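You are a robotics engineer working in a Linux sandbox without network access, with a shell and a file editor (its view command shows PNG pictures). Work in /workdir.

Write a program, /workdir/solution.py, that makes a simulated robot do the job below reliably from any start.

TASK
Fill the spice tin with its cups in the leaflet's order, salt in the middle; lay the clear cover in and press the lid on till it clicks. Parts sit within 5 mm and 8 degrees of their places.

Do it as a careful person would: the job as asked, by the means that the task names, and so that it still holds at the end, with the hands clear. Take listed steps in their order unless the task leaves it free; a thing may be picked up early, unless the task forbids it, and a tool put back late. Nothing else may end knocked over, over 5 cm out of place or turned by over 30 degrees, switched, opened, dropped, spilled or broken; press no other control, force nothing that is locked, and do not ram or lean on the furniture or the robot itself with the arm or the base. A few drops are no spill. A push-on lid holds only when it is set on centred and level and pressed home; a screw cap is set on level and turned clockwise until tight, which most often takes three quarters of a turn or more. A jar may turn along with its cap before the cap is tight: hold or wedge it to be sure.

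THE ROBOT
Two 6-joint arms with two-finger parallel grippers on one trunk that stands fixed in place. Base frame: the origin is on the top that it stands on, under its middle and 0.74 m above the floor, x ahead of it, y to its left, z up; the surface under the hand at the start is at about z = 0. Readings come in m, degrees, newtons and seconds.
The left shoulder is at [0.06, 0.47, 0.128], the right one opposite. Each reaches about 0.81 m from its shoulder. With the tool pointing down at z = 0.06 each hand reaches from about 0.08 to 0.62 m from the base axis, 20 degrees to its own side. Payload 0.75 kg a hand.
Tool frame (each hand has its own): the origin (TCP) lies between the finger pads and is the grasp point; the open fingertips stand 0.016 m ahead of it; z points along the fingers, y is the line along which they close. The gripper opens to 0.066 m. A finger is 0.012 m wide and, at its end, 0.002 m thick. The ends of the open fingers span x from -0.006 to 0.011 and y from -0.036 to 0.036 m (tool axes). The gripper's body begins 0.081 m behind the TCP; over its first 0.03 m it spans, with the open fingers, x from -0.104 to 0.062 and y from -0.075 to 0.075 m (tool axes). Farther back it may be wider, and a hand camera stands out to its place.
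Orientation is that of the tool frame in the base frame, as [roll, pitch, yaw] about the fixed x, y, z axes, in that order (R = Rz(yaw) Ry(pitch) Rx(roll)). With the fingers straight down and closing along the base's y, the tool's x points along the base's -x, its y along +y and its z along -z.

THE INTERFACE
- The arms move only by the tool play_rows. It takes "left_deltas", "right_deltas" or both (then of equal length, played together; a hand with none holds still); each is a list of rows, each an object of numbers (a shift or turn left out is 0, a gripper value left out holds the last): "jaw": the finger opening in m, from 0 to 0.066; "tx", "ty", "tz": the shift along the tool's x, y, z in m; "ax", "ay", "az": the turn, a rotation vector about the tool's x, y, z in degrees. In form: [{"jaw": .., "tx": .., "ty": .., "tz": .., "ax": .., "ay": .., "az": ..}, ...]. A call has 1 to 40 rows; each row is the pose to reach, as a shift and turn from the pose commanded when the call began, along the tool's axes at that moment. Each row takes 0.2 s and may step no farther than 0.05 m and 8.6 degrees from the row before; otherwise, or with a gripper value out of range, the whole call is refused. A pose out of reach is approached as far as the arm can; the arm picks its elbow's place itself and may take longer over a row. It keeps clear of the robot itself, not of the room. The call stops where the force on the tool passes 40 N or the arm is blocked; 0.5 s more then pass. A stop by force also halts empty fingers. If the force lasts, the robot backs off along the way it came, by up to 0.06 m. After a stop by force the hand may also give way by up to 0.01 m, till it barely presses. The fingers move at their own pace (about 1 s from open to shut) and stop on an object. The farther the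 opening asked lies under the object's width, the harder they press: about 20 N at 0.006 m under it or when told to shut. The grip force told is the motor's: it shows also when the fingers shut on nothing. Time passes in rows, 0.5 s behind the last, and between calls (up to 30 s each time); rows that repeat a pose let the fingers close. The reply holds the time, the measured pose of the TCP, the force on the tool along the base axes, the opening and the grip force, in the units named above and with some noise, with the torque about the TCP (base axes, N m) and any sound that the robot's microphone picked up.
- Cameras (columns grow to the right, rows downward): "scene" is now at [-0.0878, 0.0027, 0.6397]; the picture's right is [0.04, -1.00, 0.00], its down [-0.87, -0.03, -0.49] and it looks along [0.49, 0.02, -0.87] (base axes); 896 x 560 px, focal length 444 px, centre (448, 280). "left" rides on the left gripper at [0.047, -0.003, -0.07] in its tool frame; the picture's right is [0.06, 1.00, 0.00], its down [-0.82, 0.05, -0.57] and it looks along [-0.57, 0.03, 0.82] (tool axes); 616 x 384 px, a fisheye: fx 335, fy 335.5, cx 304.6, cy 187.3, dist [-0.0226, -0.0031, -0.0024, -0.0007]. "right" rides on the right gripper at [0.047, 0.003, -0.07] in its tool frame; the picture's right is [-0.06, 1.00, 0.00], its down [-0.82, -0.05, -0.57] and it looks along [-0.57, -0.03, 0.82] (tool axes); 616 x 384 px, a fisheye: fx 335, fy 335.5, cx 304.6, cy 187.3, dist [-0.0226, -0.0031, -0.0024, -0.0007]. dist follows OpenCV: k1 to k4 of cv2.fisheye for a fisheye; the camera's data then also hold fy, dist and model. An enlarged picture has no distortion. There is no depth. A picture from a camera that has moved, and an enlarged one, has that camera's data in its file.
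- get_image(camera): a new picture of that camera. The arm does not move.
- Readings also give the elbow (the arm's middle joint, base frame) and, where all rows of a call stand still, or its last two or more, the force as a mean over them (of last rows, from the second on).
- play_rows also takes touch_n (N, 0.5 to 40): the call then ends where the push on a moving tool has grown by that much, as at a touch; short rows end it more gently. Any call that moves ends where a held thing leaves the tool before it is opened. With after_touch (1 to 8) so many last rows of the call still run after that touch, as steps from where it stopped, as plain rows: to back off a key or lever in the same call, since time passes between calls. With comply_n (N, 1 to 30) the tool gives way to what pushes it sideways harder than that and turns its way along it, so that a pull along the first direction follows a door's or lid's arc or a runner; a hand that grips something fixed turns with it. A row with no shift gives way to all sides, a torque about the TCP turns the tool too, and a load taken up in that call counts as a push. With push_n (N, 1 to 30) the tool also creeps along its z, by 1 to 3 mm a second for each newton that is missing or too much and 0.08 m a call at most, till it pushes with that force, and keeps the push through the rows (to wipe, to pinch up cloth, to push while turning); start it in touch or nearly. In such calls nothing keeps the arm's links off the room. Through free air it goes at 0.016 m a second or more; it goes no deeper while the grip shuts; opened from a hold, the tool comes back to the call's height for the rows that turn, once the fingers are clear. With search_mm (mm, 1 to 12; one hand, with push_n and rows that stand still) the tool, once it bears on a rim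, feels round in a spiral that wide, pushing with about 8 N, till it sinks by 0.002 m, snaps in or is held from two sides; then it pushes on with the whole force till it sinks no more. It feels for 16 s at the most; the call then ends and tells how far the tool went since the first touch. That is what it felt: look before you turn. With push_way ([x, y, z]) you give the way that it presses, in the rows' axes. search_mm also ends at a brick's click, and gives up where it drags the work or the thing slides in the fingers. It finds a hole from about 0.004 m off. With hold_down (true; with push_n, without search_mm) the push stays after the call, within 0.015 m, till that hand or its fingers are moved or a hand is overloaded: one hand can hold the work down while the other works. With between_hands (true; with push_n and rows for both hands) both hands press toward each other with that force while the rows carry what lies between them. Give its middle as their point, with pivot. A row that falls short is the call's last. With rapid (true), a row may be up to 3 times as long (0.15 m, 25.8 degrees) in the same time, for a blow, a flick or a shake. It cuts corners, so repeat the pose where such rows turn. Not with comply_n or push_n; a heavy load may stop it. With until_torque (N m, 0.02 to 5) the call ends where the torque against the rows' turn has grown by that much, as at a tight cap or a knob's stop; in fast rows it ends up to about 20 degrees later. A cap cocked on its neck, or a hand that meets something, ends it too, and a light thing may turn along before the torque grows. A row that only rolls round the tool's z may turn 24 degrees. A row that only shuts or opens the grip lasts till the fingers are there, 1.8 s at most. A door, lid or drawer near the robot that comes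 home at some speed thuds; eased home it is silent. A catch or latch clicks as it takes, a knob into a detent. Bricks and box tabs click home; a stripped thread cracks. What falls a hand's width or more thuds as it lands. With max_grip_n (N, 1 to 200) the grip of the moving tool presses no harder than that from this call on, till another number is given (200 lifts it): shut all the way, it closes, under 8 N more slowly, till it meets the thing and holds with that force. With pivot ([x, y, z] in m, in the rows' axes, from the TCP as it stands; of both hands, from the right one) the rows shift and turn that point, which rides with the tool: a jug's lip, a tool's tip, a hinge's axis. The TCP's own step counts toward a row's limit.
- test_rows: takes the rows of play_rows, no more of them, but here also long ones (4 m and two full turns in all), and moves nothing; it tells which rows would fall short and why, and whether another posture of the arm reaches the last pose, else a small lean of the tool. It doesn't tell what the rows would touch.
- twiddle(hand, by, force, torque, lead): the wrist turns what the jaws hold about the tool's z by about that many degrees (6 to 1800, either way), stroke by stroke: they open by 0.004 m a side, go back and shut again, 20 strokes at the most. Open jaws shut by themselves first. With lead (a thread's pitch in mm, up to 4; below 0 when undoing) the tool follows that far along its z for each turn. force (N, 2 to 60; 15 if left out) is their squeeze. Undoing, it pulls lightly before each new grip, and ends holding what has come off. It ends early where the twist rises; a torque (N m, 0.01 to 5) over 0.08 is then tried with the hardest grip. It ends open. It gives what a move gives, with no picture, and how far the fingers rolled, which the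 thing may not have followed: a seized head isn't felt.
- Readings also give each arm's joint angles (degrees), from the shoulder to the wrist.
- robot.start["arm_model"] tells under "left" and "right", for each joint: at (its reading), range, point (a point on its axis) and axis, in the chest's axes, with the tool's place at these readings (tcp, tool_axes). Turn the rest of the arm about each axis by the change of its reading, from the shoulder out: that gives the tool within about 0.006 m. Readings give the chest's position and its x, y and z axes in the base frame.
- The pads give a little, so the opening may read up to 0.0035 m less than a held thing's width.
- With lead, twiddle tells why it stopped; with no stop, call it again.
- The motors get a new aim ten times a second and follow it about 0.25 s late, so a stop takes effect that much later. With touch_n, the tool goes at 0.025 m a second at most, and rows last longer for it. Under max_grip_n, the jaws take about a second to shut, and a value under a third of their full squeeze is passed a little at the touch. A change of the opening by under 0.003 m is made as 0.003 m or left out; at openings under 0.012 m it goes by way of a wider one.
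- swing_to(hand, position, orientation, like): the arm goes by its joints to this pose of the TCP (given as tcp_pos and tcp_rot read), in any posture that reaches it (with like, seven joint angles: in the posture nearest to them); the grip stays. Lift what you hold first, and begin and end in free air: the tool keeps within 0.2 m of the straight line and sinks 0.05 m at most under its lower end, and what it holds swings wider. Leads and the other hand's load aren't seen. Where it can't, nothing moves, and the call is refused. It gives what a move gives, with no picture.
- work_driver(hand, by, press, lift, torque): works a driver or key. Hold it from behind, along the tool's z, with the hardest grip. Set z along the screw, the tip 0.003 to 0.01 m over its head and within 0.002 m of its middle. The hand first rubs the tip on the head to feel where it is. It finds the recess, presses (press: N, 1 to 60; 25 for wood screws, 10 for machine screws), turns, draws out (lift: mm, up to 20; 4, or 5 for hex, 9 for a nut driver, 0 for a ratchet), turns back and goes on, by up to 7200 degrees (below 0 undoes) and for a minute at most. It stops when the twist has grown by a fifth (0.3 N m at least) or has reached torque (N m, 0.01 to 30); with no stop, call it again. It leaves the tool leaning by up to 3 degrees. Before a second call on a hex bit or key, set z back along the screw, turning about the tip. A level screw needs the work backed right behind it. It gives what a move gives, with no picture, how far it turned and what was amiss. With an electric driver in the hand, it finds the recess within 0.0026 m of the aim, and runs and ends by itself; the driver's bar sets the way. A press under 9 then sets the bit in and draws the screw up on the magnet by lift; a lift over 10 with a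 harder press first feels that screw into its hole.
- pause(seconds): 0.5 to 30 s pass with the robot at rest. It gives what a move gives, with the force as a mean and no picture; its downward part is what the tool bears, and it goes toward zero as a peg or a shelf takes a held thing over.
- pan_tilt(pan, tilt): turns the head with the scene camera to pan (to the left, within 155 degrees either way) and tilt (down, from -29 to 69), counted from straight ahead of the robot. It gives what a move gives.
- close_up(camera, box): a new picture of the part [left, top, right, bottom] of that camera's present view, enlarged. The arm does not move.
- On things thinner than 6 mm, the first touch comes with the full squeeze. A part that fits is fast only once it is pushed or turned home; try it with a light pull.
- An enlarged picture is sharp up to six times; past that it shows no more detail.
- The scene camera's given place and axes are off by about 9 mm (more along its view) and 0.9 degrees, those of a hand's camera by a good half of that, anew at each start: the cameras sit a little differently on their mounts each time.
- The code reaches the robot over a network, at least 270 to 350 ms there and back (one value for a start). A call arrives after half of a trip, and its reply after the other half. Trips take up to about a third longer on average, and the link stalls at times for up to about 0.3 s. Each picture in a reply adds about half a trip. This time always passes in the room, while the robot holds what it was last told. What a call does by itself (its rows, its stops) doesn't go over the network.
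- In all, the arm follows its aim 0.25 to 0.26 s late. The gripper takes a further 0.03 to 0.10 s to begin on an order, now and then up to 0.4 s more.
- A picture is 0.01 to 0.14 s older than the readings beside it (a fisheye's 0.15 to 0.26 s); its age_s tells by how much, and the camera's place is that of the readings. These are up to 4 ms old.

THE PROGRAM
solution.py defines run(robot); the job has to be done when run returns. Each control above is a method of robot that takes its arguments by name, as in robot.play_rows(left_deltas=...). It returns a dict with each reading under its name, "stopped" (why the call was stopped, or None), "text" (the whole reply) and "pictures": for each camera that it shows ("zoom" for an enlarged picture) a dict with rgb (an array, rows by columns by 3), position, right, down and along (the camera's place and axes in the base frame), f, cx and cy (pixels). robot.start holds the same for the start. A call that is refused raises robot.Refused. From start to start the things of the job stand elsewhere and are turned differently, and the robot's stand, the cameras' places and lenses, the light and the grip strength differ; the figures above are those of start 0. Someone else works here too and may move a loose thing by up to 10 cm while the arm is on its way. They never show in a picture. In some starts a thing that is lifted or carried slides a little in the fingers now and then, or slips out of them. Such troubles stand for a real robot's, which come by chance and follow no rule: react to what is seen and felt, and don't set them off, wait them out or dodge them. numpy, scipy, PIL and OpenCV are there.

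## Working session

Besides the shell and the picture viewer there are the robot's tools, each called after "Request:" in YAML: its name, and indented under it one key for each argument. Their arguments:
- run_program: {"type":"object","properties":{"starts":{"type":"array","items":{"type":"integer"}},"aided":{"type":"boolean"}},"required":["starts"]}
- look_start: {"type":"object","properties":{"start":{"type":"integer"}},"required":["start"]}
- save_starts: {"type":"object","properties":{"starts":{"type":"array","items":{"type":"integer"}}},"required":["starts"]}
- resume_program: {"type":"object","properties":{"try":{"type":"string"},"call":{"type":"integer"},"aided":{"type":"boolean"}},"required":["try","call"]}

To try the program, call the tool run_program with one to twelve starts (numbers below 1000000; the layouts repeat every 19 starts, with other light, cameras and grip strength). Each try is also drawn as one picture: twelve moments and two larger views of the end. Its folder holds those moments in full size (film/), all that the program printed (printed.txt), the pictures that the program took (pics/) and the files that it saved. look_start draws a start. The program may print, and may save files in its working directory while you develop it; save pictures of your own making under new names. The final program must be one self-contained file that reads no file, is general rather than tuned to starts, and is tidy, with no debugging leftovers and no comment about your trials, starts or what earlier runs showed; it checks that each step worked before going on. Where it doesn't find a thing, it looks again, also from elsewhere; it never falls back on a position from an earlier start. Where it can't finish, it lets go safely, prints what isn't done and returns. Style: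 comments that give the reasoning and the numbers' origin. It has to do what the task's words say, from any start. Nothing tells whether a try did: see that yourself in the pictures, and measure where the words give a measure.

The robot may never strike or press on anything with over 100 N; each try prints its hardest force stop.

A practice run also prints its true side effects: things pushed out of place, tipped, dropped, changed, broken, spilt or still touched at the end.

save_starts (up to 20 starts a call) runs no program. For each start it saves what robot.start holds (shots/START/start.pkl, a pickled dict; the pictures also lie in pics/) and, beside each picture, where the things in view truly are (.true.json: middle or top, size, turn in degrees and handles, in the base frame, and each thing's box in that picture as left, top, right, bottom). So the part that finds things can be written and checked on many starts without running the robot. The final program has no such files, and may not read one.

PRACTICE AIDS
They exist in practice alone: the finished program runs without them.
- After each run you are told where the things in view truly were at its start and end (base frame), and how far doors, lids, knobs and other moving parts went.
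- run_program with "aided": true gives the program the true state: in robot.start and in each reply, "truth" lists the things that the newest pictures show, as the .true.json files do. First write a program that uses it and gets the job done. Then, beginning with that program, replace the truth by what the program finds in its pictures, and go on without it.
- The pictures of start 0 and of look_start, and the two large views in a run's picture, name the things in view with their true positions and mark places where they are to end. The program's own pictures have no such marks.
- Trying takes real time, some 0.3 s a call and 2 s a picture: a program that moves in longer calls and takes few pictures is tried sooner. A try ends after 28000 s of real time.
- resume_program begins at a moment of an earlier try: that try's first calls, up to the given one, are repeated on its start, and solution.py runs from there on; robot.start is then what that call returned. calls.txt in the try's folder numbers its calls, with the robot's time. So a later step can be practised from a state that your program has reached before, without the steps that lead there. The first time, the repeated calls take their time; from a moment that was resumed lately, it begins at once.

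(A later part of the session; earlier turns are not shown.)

```bash
cd /workdir && cat src/p3_arm.py src/p4_plan.py
```

```text
# ---------------------------------------------------------------- the arms

WIDE_OPEN = 0.066
FINGER_END = 0.016      # along the tool's z
# The middle of the 10 mm of finger pad that hold a part, in tool axes.
PAD = np.array([0.0035, 0, 0.011])


def finger(opening, side, heights):
    """Corners of one finger's cross-sections at these heights over its end, in tool
    axes.  It is a wedge, 11 x 2 mm at its end; the slopes are from its silhouette."""
    inner = opening / 2 + 0.001
    return np.array([[x, side * y, FINGER_END - h] for h in heights
                     for x in (-0.002 - 0.3 * h, 0.0087 + 0.225 * h)
                     for y in (inner, inner + 0.002 + 0.33 * h)])


def hand_points(opening):
    """Points on the fingers, the rail, the camera and its bracket, in tool axes."""
    heights = np.r_[0:0.016:0.002, 0.016:0.066:0.005]
    return np.vstack([finger(opening, 1, heights), finger(opening, -1, heights),
                      list(product((-0.025, 0.025), (-0.075, 0.075), [-0.081])),
                      list(product([0.062], (-0.022, 0.022), (-0.068, -0.11))),
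                      list(product([-0.105], (-0.022, 0.022), (-0.09, -0.135)))])


def fingertip_outline(opening):
    """The three edges of each fingertip that the hand's camera sees against the room."""
    edges = []
    for side in (1, -1):
        y = side * (opening / 2 + 0.001)
        back, front = np.array([-0.002, y, FINGER_END]), np.array([0.0087, y, FINGER_END])
        rib = front + side * 0.0015 * Y
        edges += [Outline.edge(back, front, 12),
                  Outline.edge(back, back + 0.014 * np.array([-0.17, 0, -1]), 12),
                  Outline.edge(rib, rib + 0.014 * np.array([0.225, side * 0.33, -1]), 12)]
    return Outline.join(edges)


class Linkage:
    """Kinematics of one arm: waist, shoulder, elbow and a three-axis wrist.
    The angles are the waist's heading, the upper arm's rise, the elbow's bend,
    and the wrist's roll, pitch and roll."""

    def __init__(self, model, chest):
        shoulder, elbow, wrist = np.array(model["point"])[[1, 3, 5]]
        self.shoulder = shoulder + chest
        self.upper, self.fore, self.hand = norm(np.diff([shoulder, elbow, wrist, model["tcp"]], axis=0))

    @staticmethod
    def _links(waist, rise, bend):
        upper = spin(waist, Z) @ spin(-rise, Y)
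        return upper, upper @ spin(bend, Y)

    def pose_at(self, angles):
        upper, fore = self._links(*angles[:3])
        hand = fore @ Rotation.from_euler("XYX", angles[3:], degrees=True).as_matrix()
        return pose(self.shoulder + (self.upper * upper + self.fore * fore + self.hand * hand) @ X,
                    hand @ spin(90, Y))

    def wrist(self, T):
        """The wrist's centre, counted from the shoulder."""
        return T[..., :3, 3] - self.hand * T[..., :3, 2] - self.shoulder

    def angles_at(self, T):
        w = self.wrist(T)
        cosine = (norm(w) ** 2 - self.upper ** 2 - self.fore ** 2) / (2 * self.upper * self.fore)
        bend = np.arccos(np.clip(cosine, -1, 1))
        rise = (np.arctan2(w[..., 2], norm(w[..., :2]))
                + np.arctan2(self.fore * np.sin(bend), self.upper + self.fore * np.cos(bend)))
        arm = [heading_of(w), np.degrees(rise), np.degrees(bend)]
        hand = self._links(*arm)[1].swapaxes(-1, -2) @ T[..., :3, :3] @ spin(-90, Y)
        return np.concatenate([np.stack(arm, -1), Rotation.from_matrix(hand).as_euler("XYX", degrees=True)], -1)

    def to_polar(self, T):
        """The wrist's heading, radius and height, and the tool's yaw from that
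        heading, its lean and its side tilt.  Straight lines in these keep a cup
        level and the wrist in reach, and never roll it through its stop."""
        w = self.wrist(T)
        axes = spin(-heading_of(w), Z) @ T[:3, :3] @ spin(180, Y)
        return np.r_[heading_of(w), norm(w[:2]), w[2], Rotation.from_matrix(axes).as_euler("ZYX", degrees=True)]

    def from_polar(self, c):
        axes = spin(c[0], Z) @ Rotation.from_euler("ZYX", c[3:], degrees=True).as_matrix() @ spin(180, Y)
        return pose(self.shoulder + c[1] * toward(c[0]) + c[2] * Z + self.hand * axes[:, 2], axes)


class Arm:
    """One arm with its camera, steered by true poses in the world."""
    # A joint is taken to reverse only for more than its stick-slip jumps.
    DEADBAND = np.array([0.06, 0.3, 0.15, 0.1, 0.1, 0.2])
    # Feedback is bounded, so that a blocked hand presses with a few newtons only.
    TRIM_LIMIT = np.array([0.6, 1.2, 1.2, 1, 1, 1])

    def __init__(self, robot, side):
        self.robot, self.side = robot, side
        self.link = Linkage(robot.start["arm_model"][side], robot.start["chest position"])
        self.inward = -np.sign(self.link.shoulder[1])
        self.offsets, self.shift = np.zeros(6), np.zeros(3)     # true less read; see calibrate
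        self.calibrated = self.clicked = False
        self.way, self.trim = np.zeros(6), np.zeros(6)
        self.held = None                                        # the part in the fingers, in tool axes
        self.aim = self._take(robot.start)
        self.given_mount = inverse(self.aim) @ View.given_place(robot.start["pictures"][side])
        self.mount = self.given_mount

    def _take(self, reply):
        axes = Rotation.from_euler("xyz", reply[self.side + "_tcp_rot"], degrees=True).as_matrix()
        reading = pose(reply[self.side + "_tcp_pos"], axes)
        self.angles = self.link.angles_at(reading)
        self.opening = reply[self.side + "_opening"]
        self.push = reply[self.side + "_ft_force"][2]       # friction shows in it with up to 5 N
        return reading

    def pose_at(self, angles):
        return pose(self.shift) @ self.link.pose_at(angles + self.offsets)

    def angles_at(self, T):
        return self.link.angles_at(pose(-self.shift) @ T) - self.offsets

    @property
    def pose(self):
        return self.pose_at(self.angles)

    def strain(self, poses):
        """For each pose, how near it is to the arm's limits: 0 for easy, inf for out of reach."""
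        waist, rise, bend, _, pitch, roll = self.angles_at(poses).T
        radius = norm((poses[:, :3, 3] - self.link.shoulder)[:, :2])
        # Value, where it begins to count, and limit.  The limits lie a little inside
        # the joints' ranges; the trunk ends the waist's inward swing at 76 degrees.
        limits = [(-bend, -50, -18), (waist * self.inward, 66, 73.5), (-waist * self.inward, 20, 60),
                  (-rise, -20, -12), (bend, 130, 150), (pitch, 110, 122), (-pitch, -30, -15),
                  (abs(roll), 60, 165), (-radius, -0.22, -0.165)]
        shares = np.array([np.maximum(value - easy, 0) / (limit - easy) for value, easy, limit in limits])
        return np.where(shares.max(0) > 1, np.inf, (shares ** 2).sum(0))

    # ---- moving

    def _lag(self, angles):
        """How far the soft joints stay behind their aims: by the arm's weight, and
        by friction against the way they last turned.  Both grow with the radius."""
        radius = self.link.upper * toward(angles[1])[0] + self.link.fore * toward(angles[1] - angles[2])[0]
        sag = np.array([0, 2.7 * radius - 0.15, -0.5, 0, 0, 0])
        friction = np.array([0.18, 1.55 * radius, 0.42, 0.15, 0.25, 0.12])
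        return sag + self.way * friction

    def play(self, aims, jaw=None, **options):
        """Command these poses in turn, in rows within the interface's limits."""
        steps = [self.aim]
        for aim in aims:
            start = steps[-1]
            change = inverse(start) @ aim
            shift, angle = change[:3, 3], turn_of(change)
            count = int(max(norm(shift) / 0.045, norm(angle) / 8.2)) + 1
            steps += [start @ pose(shift * k / count, turn(angle * k / count)) for k in range(1, count + 1)]
        for first in range(1, len(steps), 40):
            chunk = steps[first:first + 40]
            rows = []
            for aim in chunk:
                change = inverse(self.aim) @ aim
                rows.append(dict(zip(("tx", "ty", "tz", "ax", "ay", "az"),
                                     map(float, np.r_[change[:3, 3], turn_of(change)]))))
                if jaw is not None:
                    rows[-1]["jaw"] = float(jaw)
            reply = self.robot.play_rows(**{self.side + "_deltas": rows}, **options)
            self._take(reply)
            self.clicked |= any(word in reply["text"].partition("heard:")[2] for word in ("snap", "click"))
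            self.aim = chunk[-1]
            if reply["stopped"]:
                # The command now stands about where the arm does.
                self.aim = self.link.pose_at(self.angles + self._lag(self.angles))
                break
        return reply

    def follow(self, poses):
        """Pass through true poses, aiming ahead of each joint by its lag."""
        aims, turned_at = [], self.angles
        last_way = self.way
        # A joint without weight on it keeps its place best with its aim in the middle of its play.
        self.way = self.way * [0, 1, 1, 0, 0, 0]
        for T in poses:
            angles = self.angles_at(T)
            turned = abs(angles - turned_at) > self.DEADBAND
            self.way = np.where(turned, np.sign(angles - turned_at), self.way)
            turned_at = np.where(turned, angles, turned_at)
            aims.append(self.link.pose_at(angles + self._lag(angles) + self.trim * (self.way == last_way)))
        self.trim = self.trim * (self.way == last_way)
        reply = self.play(aims)
        if reply["stopped"]:
            raise Trouble(f"the {self.side} arm was {reply['stopped']}")

    def step(self, T, pace=0.008):
        """A short straight move, by `pace` a row; what it misses by trims the next."""
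        start = self.pose
        change = inverse(start) @ T
        count = int(max(norm(change[:3, 3]) / pace, norm(turn_of(change)) / 5)) + 1
        self.follow([start @ pose(change[:3, 3] * s, turn(turn_of(change) * s))
                     for s in np.arange(1, count + 1) / count])
        self.trim = np.clip(self.trim + 0.6 * (self.angles_at(T) - self.angles), -self.TRIM_LIMIT, self.TRIM_LIMIT)

    def ease(self, T, back=Z, aside=0.0012, stride=0.03):
        """Come down to a pose along the line from `back`, in steps that shrink, since the
        joints' friction lets each miss by some 3 mm in height.  Ends within `aside` of
        the line if it can.  Returns the height left, which is large if the way was blocked."""
        point = PAD if self.held is None else self.held.foot

        def miss():
            off = apply(self.pose, point) - apply(T, point)
            return off[2] / back[2], norm(off - off[2] / back[2] * back)

        stalls = there = 0
        for _ in range(20):
            height, off_line = miss()
            there += height < 0.002
            if abs(height) < 0.002 and off_line < aside or there > 4:
                break
            left = max(min(0.3 * height, height - 0.005), height - stride, 0)
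            self.step(pose(left * back) @ T)
            stalls = stalls + 1 if height > 0.002 and height - miss()[0] < 0.001 else 0
            if stalls > 2 or self.push > 10 and miss()[0] > left + 0.002:
                self.trim = np.zeros(6)     # blocked: stop pressing
                self.follow([self.pose])
                break
        return miss()[0]

    def route(self, start, end):
        """Poses along a sweep round the shoulder that starts and ends gently, and
        does its rising early and its sinking late."""
        a, b = (self.link.to_polar(pose(-self.shift) @ T) for T in (start, end))
        length = np.hypot(np.radians(b[0] - a[0]) * max(a[1], b[1]), norm((b - a)[1:3]))
        count = int(max(length / 0.022, abs(b[0] + b[3] - a[0] - a[3]) / 5, norm((b - a)[4:]) / 4)) + 3
        poses = []
        for s in (1 - np.cos(np.pi * np.arange(1, count + 1) / count)) / 2:
            c = a + s * (b - a)
            c[2] = a[2] + (b[2] - a[2]) * (s ** 3 if b[2] < a[2] else 1 - (1 - s) ** 3)
            c[1] = min(c[1], np.sqrt((self.link.upper + self.link.fore - 0.003) ** 2 - c[2] ** 2))
            poses.append(pose(self.shift) @ self.link.from_polar(c))
        return poses

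    def travel(self, T):
        self.trim = np.zeros(6)
        self.follow(self.route(self.pose, T))
        miss = norm((self.pose - T)[:3, 3])
        if miss > 0.03:
            raise Trouble(f"the {self.side} arm stayed {miss * 1000:.0f} mm short of its goal")

    def rest_pose(self):
        """Straight ahead of its shoulder, the arm hides nothing from the scene camera."""
        return pose(self.link.shoulder * [1, 1, 0] + [0.25, 0, 0.21], down(0))

    def swing_to_rest(self):
        """A swing takes an absolute pose, so after it the command is known exactly."""
        self.aim = self.rest_pose()
        angles = Rotation.from_matrix(self.aim[:3, :3]).as_euler("xyz", degrees=True)
        self._take(self.robot.swing_to(hand=self.side, position=self.aim[:3, 3].tolist(),
                                       orientation=angles.tolist()))

    def set_jaw(self, opening):
        self.play([self.aim], jaw=opening)

    def holds(self):
        """Whether the fingers still stand as wide as the part; the pads give by up to 3.5 mm."""
        if self.held is not None and self.opening < self.held.shape.grip_width - 0.006:
            self.held = None
        return self.held is not None

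    # ---- seeing

    def snap(self):
        picture = self.robot.get_image(camera=self.side)["pictures"][self.side]
        self.angles = self.link.angles_at(View.given_place(picture) @ inverse(self.given_mount))
        return picture

    def finger_pieces(self, T):
        """The fingers in short pieces, since the fisheye bends their edges."""
        return [apply(T, finger(self.opening, side, (height, height + 0.012)))
                for side in (1, -1) for height in np.arange(0, 0.07, 0.012)]

    def view(self, picture, angles, masked=True):
        """A picture taken at these joint readings, with the fingers masked out."""
        T = self.pose_at(angles)
        view = View(picture, T @ self.mount)
        if masked:
            view.mask(*self.finger_pieces(T))
        return view

    def look(self, masked=True):
        return self.view(self.snap(), self.angles, masked)


# ---------------------------------------------------------------- calibration

def find_mount(arm, pictures):
    """Where the camera sits on the hand, from the fingertips.  They are black and
    keep their place, so the brightest of several pictures shows them cleanly."""
    view = View({**pictures[0], "rgb": np.max([picture["rgb"] for picture in pictures], 0)}, arm.given_mount)
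    motion, quality = fit(view, fingertip_outline(arm.opening), view.eye,
                          [0.005, 0.005, 0.008, 0.5, 0.5, 0.5], 50, view.place[:3, :3], rivals=10)
    if quality < 0.4:
        raise Trouble(f"the {arm.side} fingertips were not made out")
    return inverse(motion) @ arm.given_mount


def viewpoints(arm, tin):
    """Poses that show the tin, with the wrist rolled and pitched in various ways."""
    ahead = heading_of(tin.top - arm.link.shoulder)
    sight = arm.mount[:3, 3] + 0.25 * (spin(8, Y) @ arm.mount[:3, 2])   # a little over the fingertips
    chosen = []
    for wanted in ((0, 5), (65, -12), (110, -20), (-20, -20), (-65, -10), (-110, -20)):
        options = np.array(sorted(product(range(-120, 121, 10), range(-30, 21, 5)),
                                  key=lambda o: np.hypot((o[0] - wanted[0]) / 2, o[1] - wanted[1])))
        axes = down(ahead + options[:, 0], options[:, 1])
        poses = pose(tin.top - axes @ sight, axes)
        good = (arm.strain(poses) < 1.5) & (poses[:, 2, 3] > tin.top[2] + 0.08)
        chosen += list(poses[good][:1])
    return chosen


def solve_offsets(arm, tin, sightings):
    """Joint offsets, the shoulder's shift and the camera's turn that best explain
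    the sightings: (joint readings, the tin in the camera's axes).  Returns the
    median miss.  The doubts follow the errors that the robot's description gives."""
    doubt = np.r_[1, 0.7, 0.7, 3, 2, 2.5, 0.015, 0.015, 0.008, 0.5, 0.5, 0.5]
    mount = arm.mount

    def misses(x):
        values = x * doubt
        arm.offsets, arm.shift = values[:6], values[6:9]
        arm.mount = about(PAD, turn(values[9:])) @ mount
        seen = [part.moved(arm.pose_at(angles) @ arm.mount) for angles, part in sightings]
        return np.array([np.r_[part.top - tin.top, np.cross(part.axis, tin.axis)[:2]] for part in seen])

    noise = np.array([0.0007] * 3 + [np.radians(0.5)] * 2)

    def residuals(x):
        scaled = (misses(x) / noise).ravel()
        return np.r_[scaled / (1 + scaled ** 2 / 9) ** 0.25, x]     # a stray sighting counts for less

    return np.median(norm(misses(least_squares(residuals, np.zeros(len(doubt))).x)[:, :3]))


def calibrate(arm, tin):
    """The readings are some millimetres and degrees off the truth.  Look at the tin
    from several sides, and solve for the errors."""
    arm.offsets, arm.shift, arm.mount = np.zeros(6), np.zeros(3), arm.given_mount
    shots, sightings = [], []
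    for T in viewpoints(arm, tin):
        arm.travel(T)
        shots.append((arm.snap(), arm.angles))
    if len(shots) < 4:
        raise Trouble(f"the {arm.side} hand cannot get round the tin to look at it")
    arm.mount = find_mount(arm, [picture for picture, _ in shots])
    heights = tin.top[2] + np.array([0, -0.008, 0.008, -0.016, 0.016])
    for picture, angles in shots:
        view = arm.view(picture, angles)
        for quality, seen in search(view, TIN, tin.top - 0.06, tin.top + 0.06, 2, heights, doubt=(0.012, 4))[:1]:
            if quality > 0.45:
                sightings.append((angles, seen.moved(inverse(view.place))))
    if len(sightings) < 4:
        raise Trouble(f"the {arm.side} hand saw the tin only {len(sightings)} times")
    miss = solve_offsets(arm, tin, sightings)
    if miss > 0.002:
        raise Trouble(f"the {arm.side} hand's views of the tin disagree by {miss * 1000:.1f} mm")
    arm.calibrated = True


# ---------------------------------------------------------------- planning

HOVER = 0.06            # the hand looks at a part from this far back
CARRY_FOOT = 0.102      # carried parts clear the tin's rim by 28 mm
HEADINGS = np.arange(-180, 180, 5.0)


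@dataclass(frozen=True)
class Grip:
    lean: float
    ahead: float    # the fingers stand this far ahead of the part's axis
    depth: float    # the pads' middle lies this far under its top

    def holding(self, shape):
        """A part held with this grip, in tool axes."""
        to_tool = down(0, self.lean).T
        return Part(shape, PAD + to_tool @ [-self.ahead, 0, self.depth], to_tool @ Z)


def hand_for(part, held, heading):
    """The pose (or poses) of a hand that holds `held` just where `part` is."""
    upright = align(down(0) @ held.axis, Z) @ down(0)
    axes = align(Z, part.axis) @ spin(heading, Z) @ upright
    return pose(part.top - axes @ held.top, axes)


def raised(part, foot=CARRY_FOOT):
    """The part upright over its place, at carrying height."""
    return Part(part.shape, np.r_[part.top[:2], max(foot, part.foot[2] + 0.02) + part.shape.height], Z)


def open_for(shape, in_tin):
    """In the tin there is room for 2 mm a side only."""
    return shape.grip_width + 0.004 if in_tin else min(shape.grip_width + 0.02, WIDE_OPEN)


@dataclass
class Stop:
    """One end of a move: the part as it stands there, and what stands round it."""
    part: Part
    others: list
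    board: np.ndarray
    above: Part         # where it is, at carrying height, on its way in or out
    in_tin: bool
    drops: tuple = (0,)     # how far over its place it may be let go

    def costs(self, arm, held, drop):
        """For each heading, how awkward it is to stand here with this hold."""
        poses = pose(drop * Z) @ hand_for(self.part, held, HEADINGS)
        costs = np.maximum(arm.strain(poses), arm.strain(hand_for(self.above, held, HEADINGS))) + drop / 0.006
        costs[np.isinf(arm.strain(poses @ pose(-HOVER * Z)))] = np.inf
        possible = np.isfinite(costs)
        points = apply(poses[possible], hand_points(open_for(self.part.shape, self.in_tin)))
        # The leaflet leans back from the board's far edge by 20 degrees.
        on_board = apply(inverse(self.board), points)
        gaps = (BOARD_HALF[0] + 0.008 + 0.3 * on_board[..., 2] - on_board[..., 0]).min(1) - 0.005
        for other in self.others:
            if norm(other.top - self.part.top) < other.shape.radius + 0.12:
                gaps = np.minimum(gaps, other.gap(points).min(1))
        ample, least = (0.004, -0.001) if self.in_tin else (0.012, 0.001)
        costs[possible] += np.where(gaps < least, np.inf, 6 * (np.maximum(ample - gaps, 0) / (ample - least)) ** 2)
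        return costs

    def best(self, arm, held):
        """The least cost of standing here with this hold, and its heading and drop."""
        costs = np.array([self.costs(arm, held, drop) for drop in self.drops])
        drop, heading = np.unravel_index(costs.argmin(), costs.shape)
        return costs.min(), HEADINGS[heading], self.drops[drop]


def grips_for(shape):
    """The grips to choose from, each with what it costs.  A lean adds reach and keeps the
    fingers off the tin's wall; an offset or shallow grip keeps them off the next cups."""
    variants = {(0, 0.0055): 0}
    if shape is CUP:
        variants = {(0, 0.015): 0, (0, 0.01): 0.4, (0, 0.0065): 1, (0.003, 0.0055): 1.5, (-0.003, 0.0055): 1.5}
    return {Grip(lean, ahead, depth): cost + (lean / 30) ** 2 + (0.5 if lean < 0 else 0)
            for lean in range(-20, 36, 5) for (ahead, depth), cost in variants.items() if ahead * lean >= 0}


@dataclass
class Move:
    cost: float
    arm: Arm
    grip: Grip
    heading: float      # at the pick


def plan_move(arms, source, goal):
    """The easiest arm, grip and heading that take a part from one stop to the other."""
    moves = []
    for arm, (grip, cost) in product(arms, grips_for(source.part.shape).items()):
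        held = grip.holding(source.part.shape)
        taking, heading, _ = source.best(arm, held)
        leaving = goal.best(arm, held)[0] if np.isfinite(taking) else np.inf
        moves.append(Move(cost + taking + leaving, arm, grip, heading))
    return min(moves, key=lambda move: move.cost)
```

```bash
cd /workdir && cat src/p5_scene.py
```

```text
# ---------------------------------------------------------------- the scene camera

# The spices' colours under white light, roughly, as red, green and blue.
SPICES = {"salt": (235, 232, 222), "oregano": (125, 150, 65), "chilli": (205, 50, 40),
          "turmeric": (240, 165, 30), "cumin": (135, 88, 52), "peppercorn": (62, 58, 54),
          "coriander": (210, 180, 120)}
SPICE_DEPTH = 0.009     # under the cup's rim
# A cup with one side over the board's edge leans by up to some 25 degrees.
CUP_AXES = [Z] + leaning([12, 24], 8)


def hue(colour):
    """Red and blue against green, and brightness, as logarithms: so a change of
    light shifts all alike.  Brightness varies with shadow and counts for less."""
    red, green, blue = np.log(np.asarray(colour) + 10.0).T
    return np.stack([red - green, 0.7 * (blue - green), 0.35 * green], -1)


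def at_height(point, eye, z):
    """Where the line of sight to a point passes this height."""
    return eye + (point - eye) * (z - eye[2]) / (point[2] - eye[2])


def inside(tin, part):
    return norm((part.top - tin.top)[:2]) < TIN_BORE - 0.01


def cup_outline(cup, tin, eye):
    outline = cup.outline()
    return outline.only(past(tin, eye, outline.points))


def spice_colour(view, cup, tin):
    points = np.vstack([cup.circle(radius, SPICE_DEPTH, 24) for radius in (0.004, 0.008, 0.012, 0.016)])
    points = points[past(tin, view.eye, points)]
    colours = view.colours(points) if len(points) else np.empty((0, 3))
    colours = colours[~np.isnan(colours[:, 0])]
    return hue(np.median(colours, 0)) if len(colours) else np.full(3, 9.0)


def board_outline():
    corners = np.c_[BOARD_HALF * [[1, 1], [-1, 1], [-1, -1], [1, -1]], np.zeros(4)]
    return Outline.join([Outline.edge(corners[k - 1], corners[k], 20) for k in range(4)])


class Scene:
    """What stands where, as the scene camera sees it."""
    # The table within the arms' reach, in four overlapping close-ups.
    QUARTERS = [((x0, y0), (x1, y1)) for x0, x1 in ((0, 0.28), (0.26, 0.58))
                for y0, y1 in ((-0.52, 0.01), (-0.01, 0.52))]

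    def __init__(self, robot):
        self.robot = robot
        self.parts = {}
        self.colours = {name: hue(colour) for name, colour in SPICES.items()}
        self.mount = np.eye(4)      # the camera's true place, in the axes of its given one
        self.whole = self.board = None

    @property
    def tin(self):
        return self.parts["tin"]

    def aim(self, pan, tilt):
        self.robot.pan_tilt(pan=pan, tilt=tilt)
        picture = self.robot.get_image(camera="scene")["pictures"]["scene"]
        self.whole = View(picture, View.given_place(picture) @ self.mount)

    def close_up(self, points):
        pixels = self.whole.project(points)
        box = np.clip([pixels.min(0), pixels.max(0)], 0, self.whole.image.shape[1::-1])
        picture = self.robot.close_up(camera="scene", box=box.ravel().tolist())["pictures"]["zoom"]
        return View(picture, View.given_place(picture) @ self.mount)

    def close_up_of(self, part, margin=0.015):
        return self.close_up(np.vstack([part.circle(part.shape.radius + margin, depth) for depth in (-0.02, 0.03)]))

    def find_tin(self):
        """Find the tin, and level the camera on it: its rim is a level circle at a known height."""
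        rim = BOARD_TOP + TIN.height
        heights = rim + np.array([0, -0.02, 0.02, -0.04, 0.04])     # the camera may be far off along its view
        for _, rough in search(self.whole, TIN, (0.05, -0.4), (0.55, 0.4), 4, heights, doubt=(0.015, 2)):
            view = self.close_up_of(rough, 0.03)
            tin, quality = fit_part(view, replace(rough, axis=Z), 0.015, 2, 0.01)
            lid = Part(LID, tin.top + LID.rings[-1][0] * Z, Z)      # its ring is as large as the tin's rim
            if quality > max(TIN.least, fit_part(view, lid, 0.01, 2, 0.005)[1]) and between(tin.axis, Z) < 5:
                if "tin" not in self.parts:
                    along = view.place[:3, 2]
                    change = pose(along * (rim - tin.top[2]) / along[2]) @ about(tin.top, align(tin.axis, Z))
                    self.mount = inverse(view.place) @ change @ view.place
                    self.whole.place, tin = change @ self.whole.place, tin.moved(change)
                self.parts["tin"] = Part(TIN, at_height(tin.top, self.whole.eye, rim), Z)
                return
        if "tin" not in self.parts:     # else the lid may hide it; the hands check it in any case
            raise Trouble("the tin was not found")

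    def find_board(self):
        top_view = TopView(self.whole, (0, -0.6), (0.7, 0.6), BOARD_TOP)
        turns = [pose(axes=spin(angle, Z)) for angle in range(-15, 16)]
        for place, which in top_view.peaks([board_outline().moved(T) for T in turns], 1):
            rough = pose(place) @ turns[which]
            motion, quality = fit(self.whole, board_outline().moved(rough), place, [0.004, 0.004, 0.002, 0, 0, 1], 6)
            if quality > 0.3:
                self.board = pose(-BOARD_TOP * Z) @ motion @ rough
                return
        raise Trouble("the board was not found")

    def survey(self):
        """Find the cups, the lid and the cover, wherever they are."""
        found = {CUP: [], LID: [], COVER: []}
        for low, high in self.QUARTERS:
            view = self.close_up(np.array(list(product((low[0] - 0.03, high[0] + 0.03),
                                                       (low[1] - 0.03, high[1] + 0.03), [0.04]))))
            for shape, count, axes in ((CUP, 10, CUP_AXES), (LID, 2, [Z]), (COVER, 4, [Z])):
                for quality, part in search(view, shape, low, high, count, [BOARD_TOP + shape.height], axes):
                    on_board = apply(inverse(self.board), part.top)
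                    # Beyond the board stands the leaflet, with its printed cups.
                    printed = on_board[0] > BOARD_HALF[0] and abs(on_board[1]) < 0.27
                    if not printed and not inside(self.tin, part) and abs(part.foot[2]) < 0.035:
                        colour = spice_colour(view, part, self.tin) if shape is CUP else None
                        found[shape].append((quality, part, colour))
        self.parts = {"tin": self.tin}
        for name, shape, least in (("lid", LID, 0.4), ("cover", COVER, 0.3)):
            free = [(quality, part) for quality, part, _ in found[shape] if quality > least
                    and all(norm((part.top - other.top)[:2]) > 0.1 for other in self.parts.values())]
            if free:
                self.parts[name] = max(free, key=lambda entry: entry[0])[1]
        self.name_cups(found[CUP] + self.cups_in_tin())

    def measure(self, name):
        """Measure a loose part in a close-up of its own, trying each way that it may lean."""
        if name not in self.parts:
            raise Trouble(f"the {name} was not found")
        part = self.parts[name]
        if part.shape is CUP and inside(self.tin, part):
            return
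        view = self.close_up_of(part)
        axes = [part.axis] + (CUP_AXES[:1] + CUP_AXES[9:] if part.shape is CUP else [])
        part, quality = max((fit_part(view, replace(part, axis=axis), 0.005, 5, 0.008) for axis in axes),
                            key=lambda result: result[1])
        if quality < part.shape.least:
            raise Trouble(f"the {name} is not where it was")
        self.parts[name] = replace(part, axis=Z) if between(part.axis, Z) < 4 else part

    def cups_in_tin(self):
        view = self.close_up_of(self.tin)
        cups = []
        middle = self.seat(None).top
        for quality, rough in search(view, CUP, middle - 0.065, middle + 0.065, 10, [middle[2]]):
            if quality > 0.2 and inside(self.tin, rough):
                cup, quality = self.fit_in_tin(view, rough)
                cups.append((quality, cup, spice_colour(view, cup, self.tin)))
        return cups

    def names_in_tin(self):
        return [name for name, part in self.parts.items() if part.shape is CUP and inside(self.tin, part)]

    def check_tin(self):
        """Measure the tin and the cups in it again, in one close-up."""
        view = self.close_up_of(self.tin)
        tin, quality = fit_part(view, self.tin, (0.003, 0.003, 0.0003), 0.2, 0.012)
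        if quality < 0.45:
            raise Trouble("the tin is not where it was")
        self.parts["tin"] = Part(TIN, np.r_[tin.top[:2], self.tin.top[2]], Z)
        for name in self.names_in_tin():
            self.parts[name], quality = self.fit_in_tin(view, self.parts[name])
            if quality < 0.33:
                raise Trouble(f"the {name} cup is not where it was put")

    def fit_in_tin(self, view, rough):
        """A cup in the tin.  One that stands on the floor is measured best at the floor's known height."""
        outline = cup_outline(rough, self.tin, view.eye)
        motion, quality = fit(view, outline, rough.top, [0.004] * 3 + [5, 5, 0], 30)
        cup, floor = rough.moved(motion), self.seat(None).top[2]
        if abs(cup.top[2] - floor) < 0.006 and between(cup.axis, Z) < 4:
            cup = Part(CUP, at_height(cup.top, view.eye, floor), Z)
            motion, quality = fit(view, cup_outline(cup, self.tin, view.eye), cup.top, [0.001, 0.001, 0, 0, 0, 0], 3)
            cup = cup.moved(motion)
        return cup, quality

    def name_cups(self, candidates):
        """Give each spice the cup that matches its colour best, allowing for the light's colour."""
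        cups = []
        for entry in sorted(candidates, key=lambda entry: -entry[0]):
            if entry[0] > 0.33 and all(norm((entry[1].top - other[1].top)[:2]) > 0.045 for other in cups):
                cups.append(entry)
        if not cups:
            return
        qualities, colours = (np.array([entry[k] for entry in cups]) for k in (0, 2))
        known = np.array(list(self.colours.values()))
        light = np.zeros(3)
        for _ in range(3):
            misfit = norm(colours[None] - light - known[:, None])
            spices, picks = linear_sum_assignment(np.minimum(misfit, 0.6) - 0.5 * np.minimum(qualities, 0.7))
            light = np.median(colours[picks] - known[spices], 0)
        for spice, pick in zip(spices, picks):
            if misfit[spice, pick] < 0.4:
                self.parts[list(self.colours)[spice]] = cups[pick][1]

    def seat(self, angle):
        """A cup in its place: in the middle (None), or in the ring at this angle."""
        offset = 0 if angle is None else RING * toward(angle)
        return Part(CUP, self.tin.foot + offset + (TIN_FLOOR + CUP.height) * Z, Z)

    def room_at(self, angle, name):
        """The spot within 2 mm of a seat that best clears the other cups' rims, on which a cup
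        would catch.  The wall is higher and only guides it, so it needs no margin."""
        seat = self.seat(angle)
        shifts = np.array(list(product(*[np.arange(-0.002, 0.0021, 0.00025)] * 2, [0])))
        tops = seat.top + shifts[norm(shifts) < 0.0021]
        costs = norm(tops - seat.top) ** 2
        costs[norm((tops - self.tin.top)[:, :2]) > TIN_BORE - CUP.radius] = np.inf
        for other in set(self.names_in_tin()) - {name}:
            gaps = norm((tops - self.parts[other].top)[:, :2]) - 2 * CUP.radius
            costs += 3 * np.maximum(0.0035 - gaps, 0) ** 2
        return Part(CUP, tops[costs.argmin()], Z)
```

```bash
cd /workdir && cat src/p6_job.py
```

```text
# ---------------------------------------------------------------- the job

ORDER = {"salt": None, "oregano": 90, "chilli": 30, "turmeric": -30,
         "cumin": -90, "peppercorn": -150, "coriander": 150}


class Job:
    def __init__(self, robot):
        self.robot = robot
        self.arms = [Arm(robot, side) for side in ("left", "right")]
        self.scene = Scene(robot)
        self.order = ORDER
        self.covered = self.shut = False

    def stop(self, name, part, drops=(0,)):
        tin = self.scene.tin
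        in_tin = part.shape is CUP and inside(tin, part)
        above = raised(part)
        if in_tin:      # pass the rim well inside it
            above = above.moved(pose(0.25 * (tin.top - part.top) * [1, 1, 0]))
        others = [other for key, other in self.scene.parts.items() if key != name]
        return Stop(part, others, self.scene.board, above, in_tin, drops)

    # ---- what a hand's camera measures

    def sight(self, arm, name, part):
        """A part that is about to be gripped."""
        seen, quality = fit_part(arm.look(), part, 0.005, 3, 0.012)
        if quality < part.shape.least:
            raise Trouble(f"the {name} is not where it was")
        return replace(seen, axis=Z) if between(seen.axis, Z) < 3 else seen

    def check_hold(self, arm, name):
        """Measure how the part sits in the fingers now.  Returns the picture, with the part masked out."""
        for _ in range(2):
            if not arm.holds():
                raise Trouble(f"the {name} has slipped out of the fingers")
            view = arm.look(masked=arm.held.shape is not CUP)      # a cup is all between the fingers
            T = arm.pose
            part = arm.held.moved(T)
            clear = copy.deepcopy(view)
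            if part.shape is COVER:     # the tin's rim would be taken for the cover's faint edge
                clear.mask(*self.scene.tin.opaque())
            # Between flat pads it can only slide in their plane, and swing about the line between them.
            motion, quality = fit(clear, part.outline_from(view.eye), apply(T, PAD),
                                  [0.003, 0.001, 0.004, 1.5, 4, 1.5], 45, T[:3, :3])
            if quality > part.shape.least:
                break
            arm.set_jaw(0)
        else:
            raise Trouble(f"the {name} does not sit in the fingers as it should")
        part = part.moved(motion)
        arm.held = part.moved(inverse(T))
        view.mask(*part.opaque(), *arm.finger_pieces(T))
        return view

    def sight_tin(self, view, goal):
        """The motion from where the tin is thought to be to where this arm sees it.
        The cups that are in it already give further rims to go by."""
        tin = self.scene.tin
        outline = Outline.join([tin.outline(192)] + [cup_outline(self.scene.parts[name], tin, view.eye)
                                                     for name in self.scene.names_in_tin()])
        motion, quality = fit(view, outline, goal.top, [0.002] * 3 + [0.5] * 3, 25)
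        if quality < 0.33:
            raise Trouble("the tin is not where it was")
        return motion

    # ---- picking up and putting down

    def pick(self, move, name):
        arm, part = move.arm, self.scene.parts[name]
        source = self.stop(name, part)
        held = move.grip.holding(part.shape)
        opening = open_for(part.shape, source.in_tin)
        arm.set_jaw(opening)
        arm.travel(hand_for(part, held, move.heading) @ pose(-HOVER * Z))
        part = self.sight(arm, name, part)
        arm.step(hand_for(part, held, move.heading) @ pose(-0.035 * Z))
        part = self.sight(arm, name, part)
        T = hand_for(part, held, move.heading)
        if arm.ease(T, -T[:3, 2]) > 0.005:
            raise Trouble(f"the fingers did not get down round the {name}")
        arm.set_jaw(0)
        if abs(arm.opening - part.shape.grip_width) > 0.006:
            arm.set_jaw(opening)
            raise Trouble(f"the fingers did not close on the {name}")
        arm.held = part.moved(inverse(arm.pose))
        arm.clicked = False
        del self.scene.parts[name]
        arm.step(pose((0.045 if source.in_tin else 0.025) * Z) @ arm.pose)
        self.check_hold(arm, name)
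        arm.travel(hand_for(source.above, arm.held, move.heading))

    def lower(self, arm, name, goal, gate, slack):
        """Carry the held part over its goal in the tin, and lower it till at most `slack` is
        left.  Its foot first stops at the height `gate`, just over what it could catch on."""
        cost, heading, drop = goal.best(arm, arm.held)
        print("place", heading, drop, cost)
        if np.isinf(cost):
            raise Trouble(f"the {name} cannot be put in as it is held")
        arm.travel(hand_for(goal.above, arm.held, heading))
        up = pose((gate - goal.part.foot[2]) * Z)

        def measured():
            return hand_for(goal.part.moved(self.sight_tin(self.check_hold(arm, name), goal.part)), arm.held, heading)

        T = measured()
        arm.ease(up @ T, unit(apply(arm.pose - up @ T, arm.held.foot)), 0.002)
        for _ in range(3):
            T = measured()
            arm.ease(up @ T, aside=0.0008)
            left = drop + arm.ease(pose(drop * Z) @ T, stride=0.012)
            if left > slack:        # it may have slid down in the fingers, and so be in already
                self.check_hold(arm, name)
                left = (arm.held.moved(arm.pose).top - apply(T, arm.held.top))[2]
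            print("left", left)
            if left < slack:
                return
            arm.step(pose((gate - goal.part.foot[2] - left + 0.003) * Z) @ arm.pose)
        raise Trouble(f"the {name} catches on something on its way in")

    def release(self, arm, opening):
        arm.set_jaw(opening)
        arm.held = None
        self.withdraw(arm)

    def withdraw(self, arm):
        """Back out along the fingers, or lift what they hold straight up, and go to rest."""
        rest = arm.rest_pose()
        if arm.holds():
            part = arm.held.moved(arm.pose)
            arm.step(pose(max(CARRY_FOOT - part.foot[2], 0.005) * Z) @ arm.pose)
            rest = hand_for(Part(part.shape, rest[:3, 3], Z), arm.held, 0)
        elif arm.pose[2, 3] < 0.16:
            arm.step(arm.pose @ pose(-0.025 * Z))
            arm.step(arm.pose @ pose(-(HOVER - 0.025) * Z), 0.02)
        arm.travel(rest)

    def free_spots(self, shape):
        """Stops on the board with room round them, the roomiest first."""
        room = BOARD_HALF - shape.radius - 0.005
        grid = np.array(list(product(np.linspace(-room[0], room[0], 7), np.linspace(-room[1], room[1], 17),
                                     [BOARD_TOP + shape.height])))
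        tops = apply(self.scene.board, grid)
        gaps = np.min([norm((tops - other.top)[:, :2]) - other.shape.radius - shape.radius
                       for other in self.scene.parts.values()], 0)
        return [self.stop(None, Part(shape, tops[k], Z)) for k in np.argsort(-gaps)[:30] if gaps[k] > 0.005]

    def set_aside(self, arm):
        """Put what the arm holds down on a free part of the board."""
        options = [(*spot.best(arm, arm.held), spot) for spot in self.free_spots(arm.held.shape)]
        cost, heading, _, spot = min(options, key=lambda option: option[0])
        arm.travel(hand_for(spot.above, arm.held, heading))
        arm.ease(hand_for(spot.part, arm.held, heading), aside=0.005)
        self.release(arm, WIDE_OPEN)

    def put_in(self, name, place, gate, slack, drops=(0,)):
        """Fetch a part and lower it into the tin.  Returns the arm, which still holds it."""
        self.scene.measure(name)
        goal = self.stop(name, place, drops)
        move = plan_move(self.arms, self.stop(name, self.scene.parts[name]), goal)
        print(name, move.arm.side, move.grip, move.heading, move.cost)
        if np.isinf(move.cost):
            raise Trouble(f"no hand can take the {name} to its place")
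        self.pick(move, name)
        self.lower(move.arm, name, goal, gate, slack)
        return move.arm

    # ---- the steps

    def seated(self, name):
        cup = self.scene.parts.get(name)
        return (cup is not None and between(cup.axis, Z) < 4
                and norm(cup.top - self.scene.seat(self.order[name]).top) < 0.004)

    def put_cup(self, name):
        place = self.scene.room_at(self.order[name], name)
        # Between close neighbours there is no room for the fingertips, and a cup that
        # is two thirds in can only slide down into its place: it may be let go early.
        arm = self.put_in(name, place, place.top[2] + 0.007, 0.014, (0, 0.004, 0.008))
        self.release(arm, open_for(CUP, True))
        self.scene.parts[name] = place
        self.scene.check_tin()

    def put_cover(self):
        place = Part(COVER, self.scene.seat(None).top + COVER.height * Z, Z)
        arm = self.put_in("cover", place, self.scene.tin.top[2] + 0.02, 0.005)
        self.release(arm, open_for(COVER, False))
        self.covered = True

    def put_lid(self):
        place = Part(LID, self.scene.tin.top + (LID.height - LID_SKIRT) * Z, Z)
        arm = self.put_in("lid", place, self.scene.tin.top[2] + 0.007, 0.0045)
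        # The arm is a spring of about 1 N/mm: lower its command till the lid clicks.
        touching = arm.aim
        for depth in np.arange(0.004, 0.08, 0.004):
            if arm.clicked or arm.push > 32:
                break
            stopped = arm.play([pose(-depth * Z) @ touching])["stopped"]
            print("press", depth, arm.push, arm.pose[:3, 3])
            if stopped:
                break
        arm.play([touching])
        if not arm.clicked:
            raise Trouble("the lid did not click")
        self.release(arm, open_for(LID, False))
        self.shut = True

    def look_round(self):
        self.scene.aim(0, 57)
        self.scene.find_tin()
        self.scene.find_board()
        self.scene.survey()

    def work(self):
        for arm in self.arms:
            if norm((arm.pose - arm.rest_pose())[:3, 3]) > 0.03:
                self.withdraw(arm)
        self.look_round()
        for arm in self.arms:
            if arm.holds():
                self.set_aside(arm)
                self.look_round()
            if not arm.calibrated:
                calibrate(arm, self.scene.tin)
                arm.travel(arm.rest_pose())
        while not self.covered and (amiss := [name for name in self.order if not self.seated(name)]):
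            self.put_cup(amiss[0])
        if not self.covered:
            self.put_cover()
            self.scene.close_up_of(self.scene.tin)
        self.put_lid()
        self.scene.close_up_of(self.scene.tin)


def run(robot):
    job = Job(robot)
    for arm in job.arms:
        arm.swing_to_rest()
    for _ in range(7):
        try:
            job.work()
            print("Done")
            return
        except Trouble as trouble:
            print("Trouble:", trouble)
```

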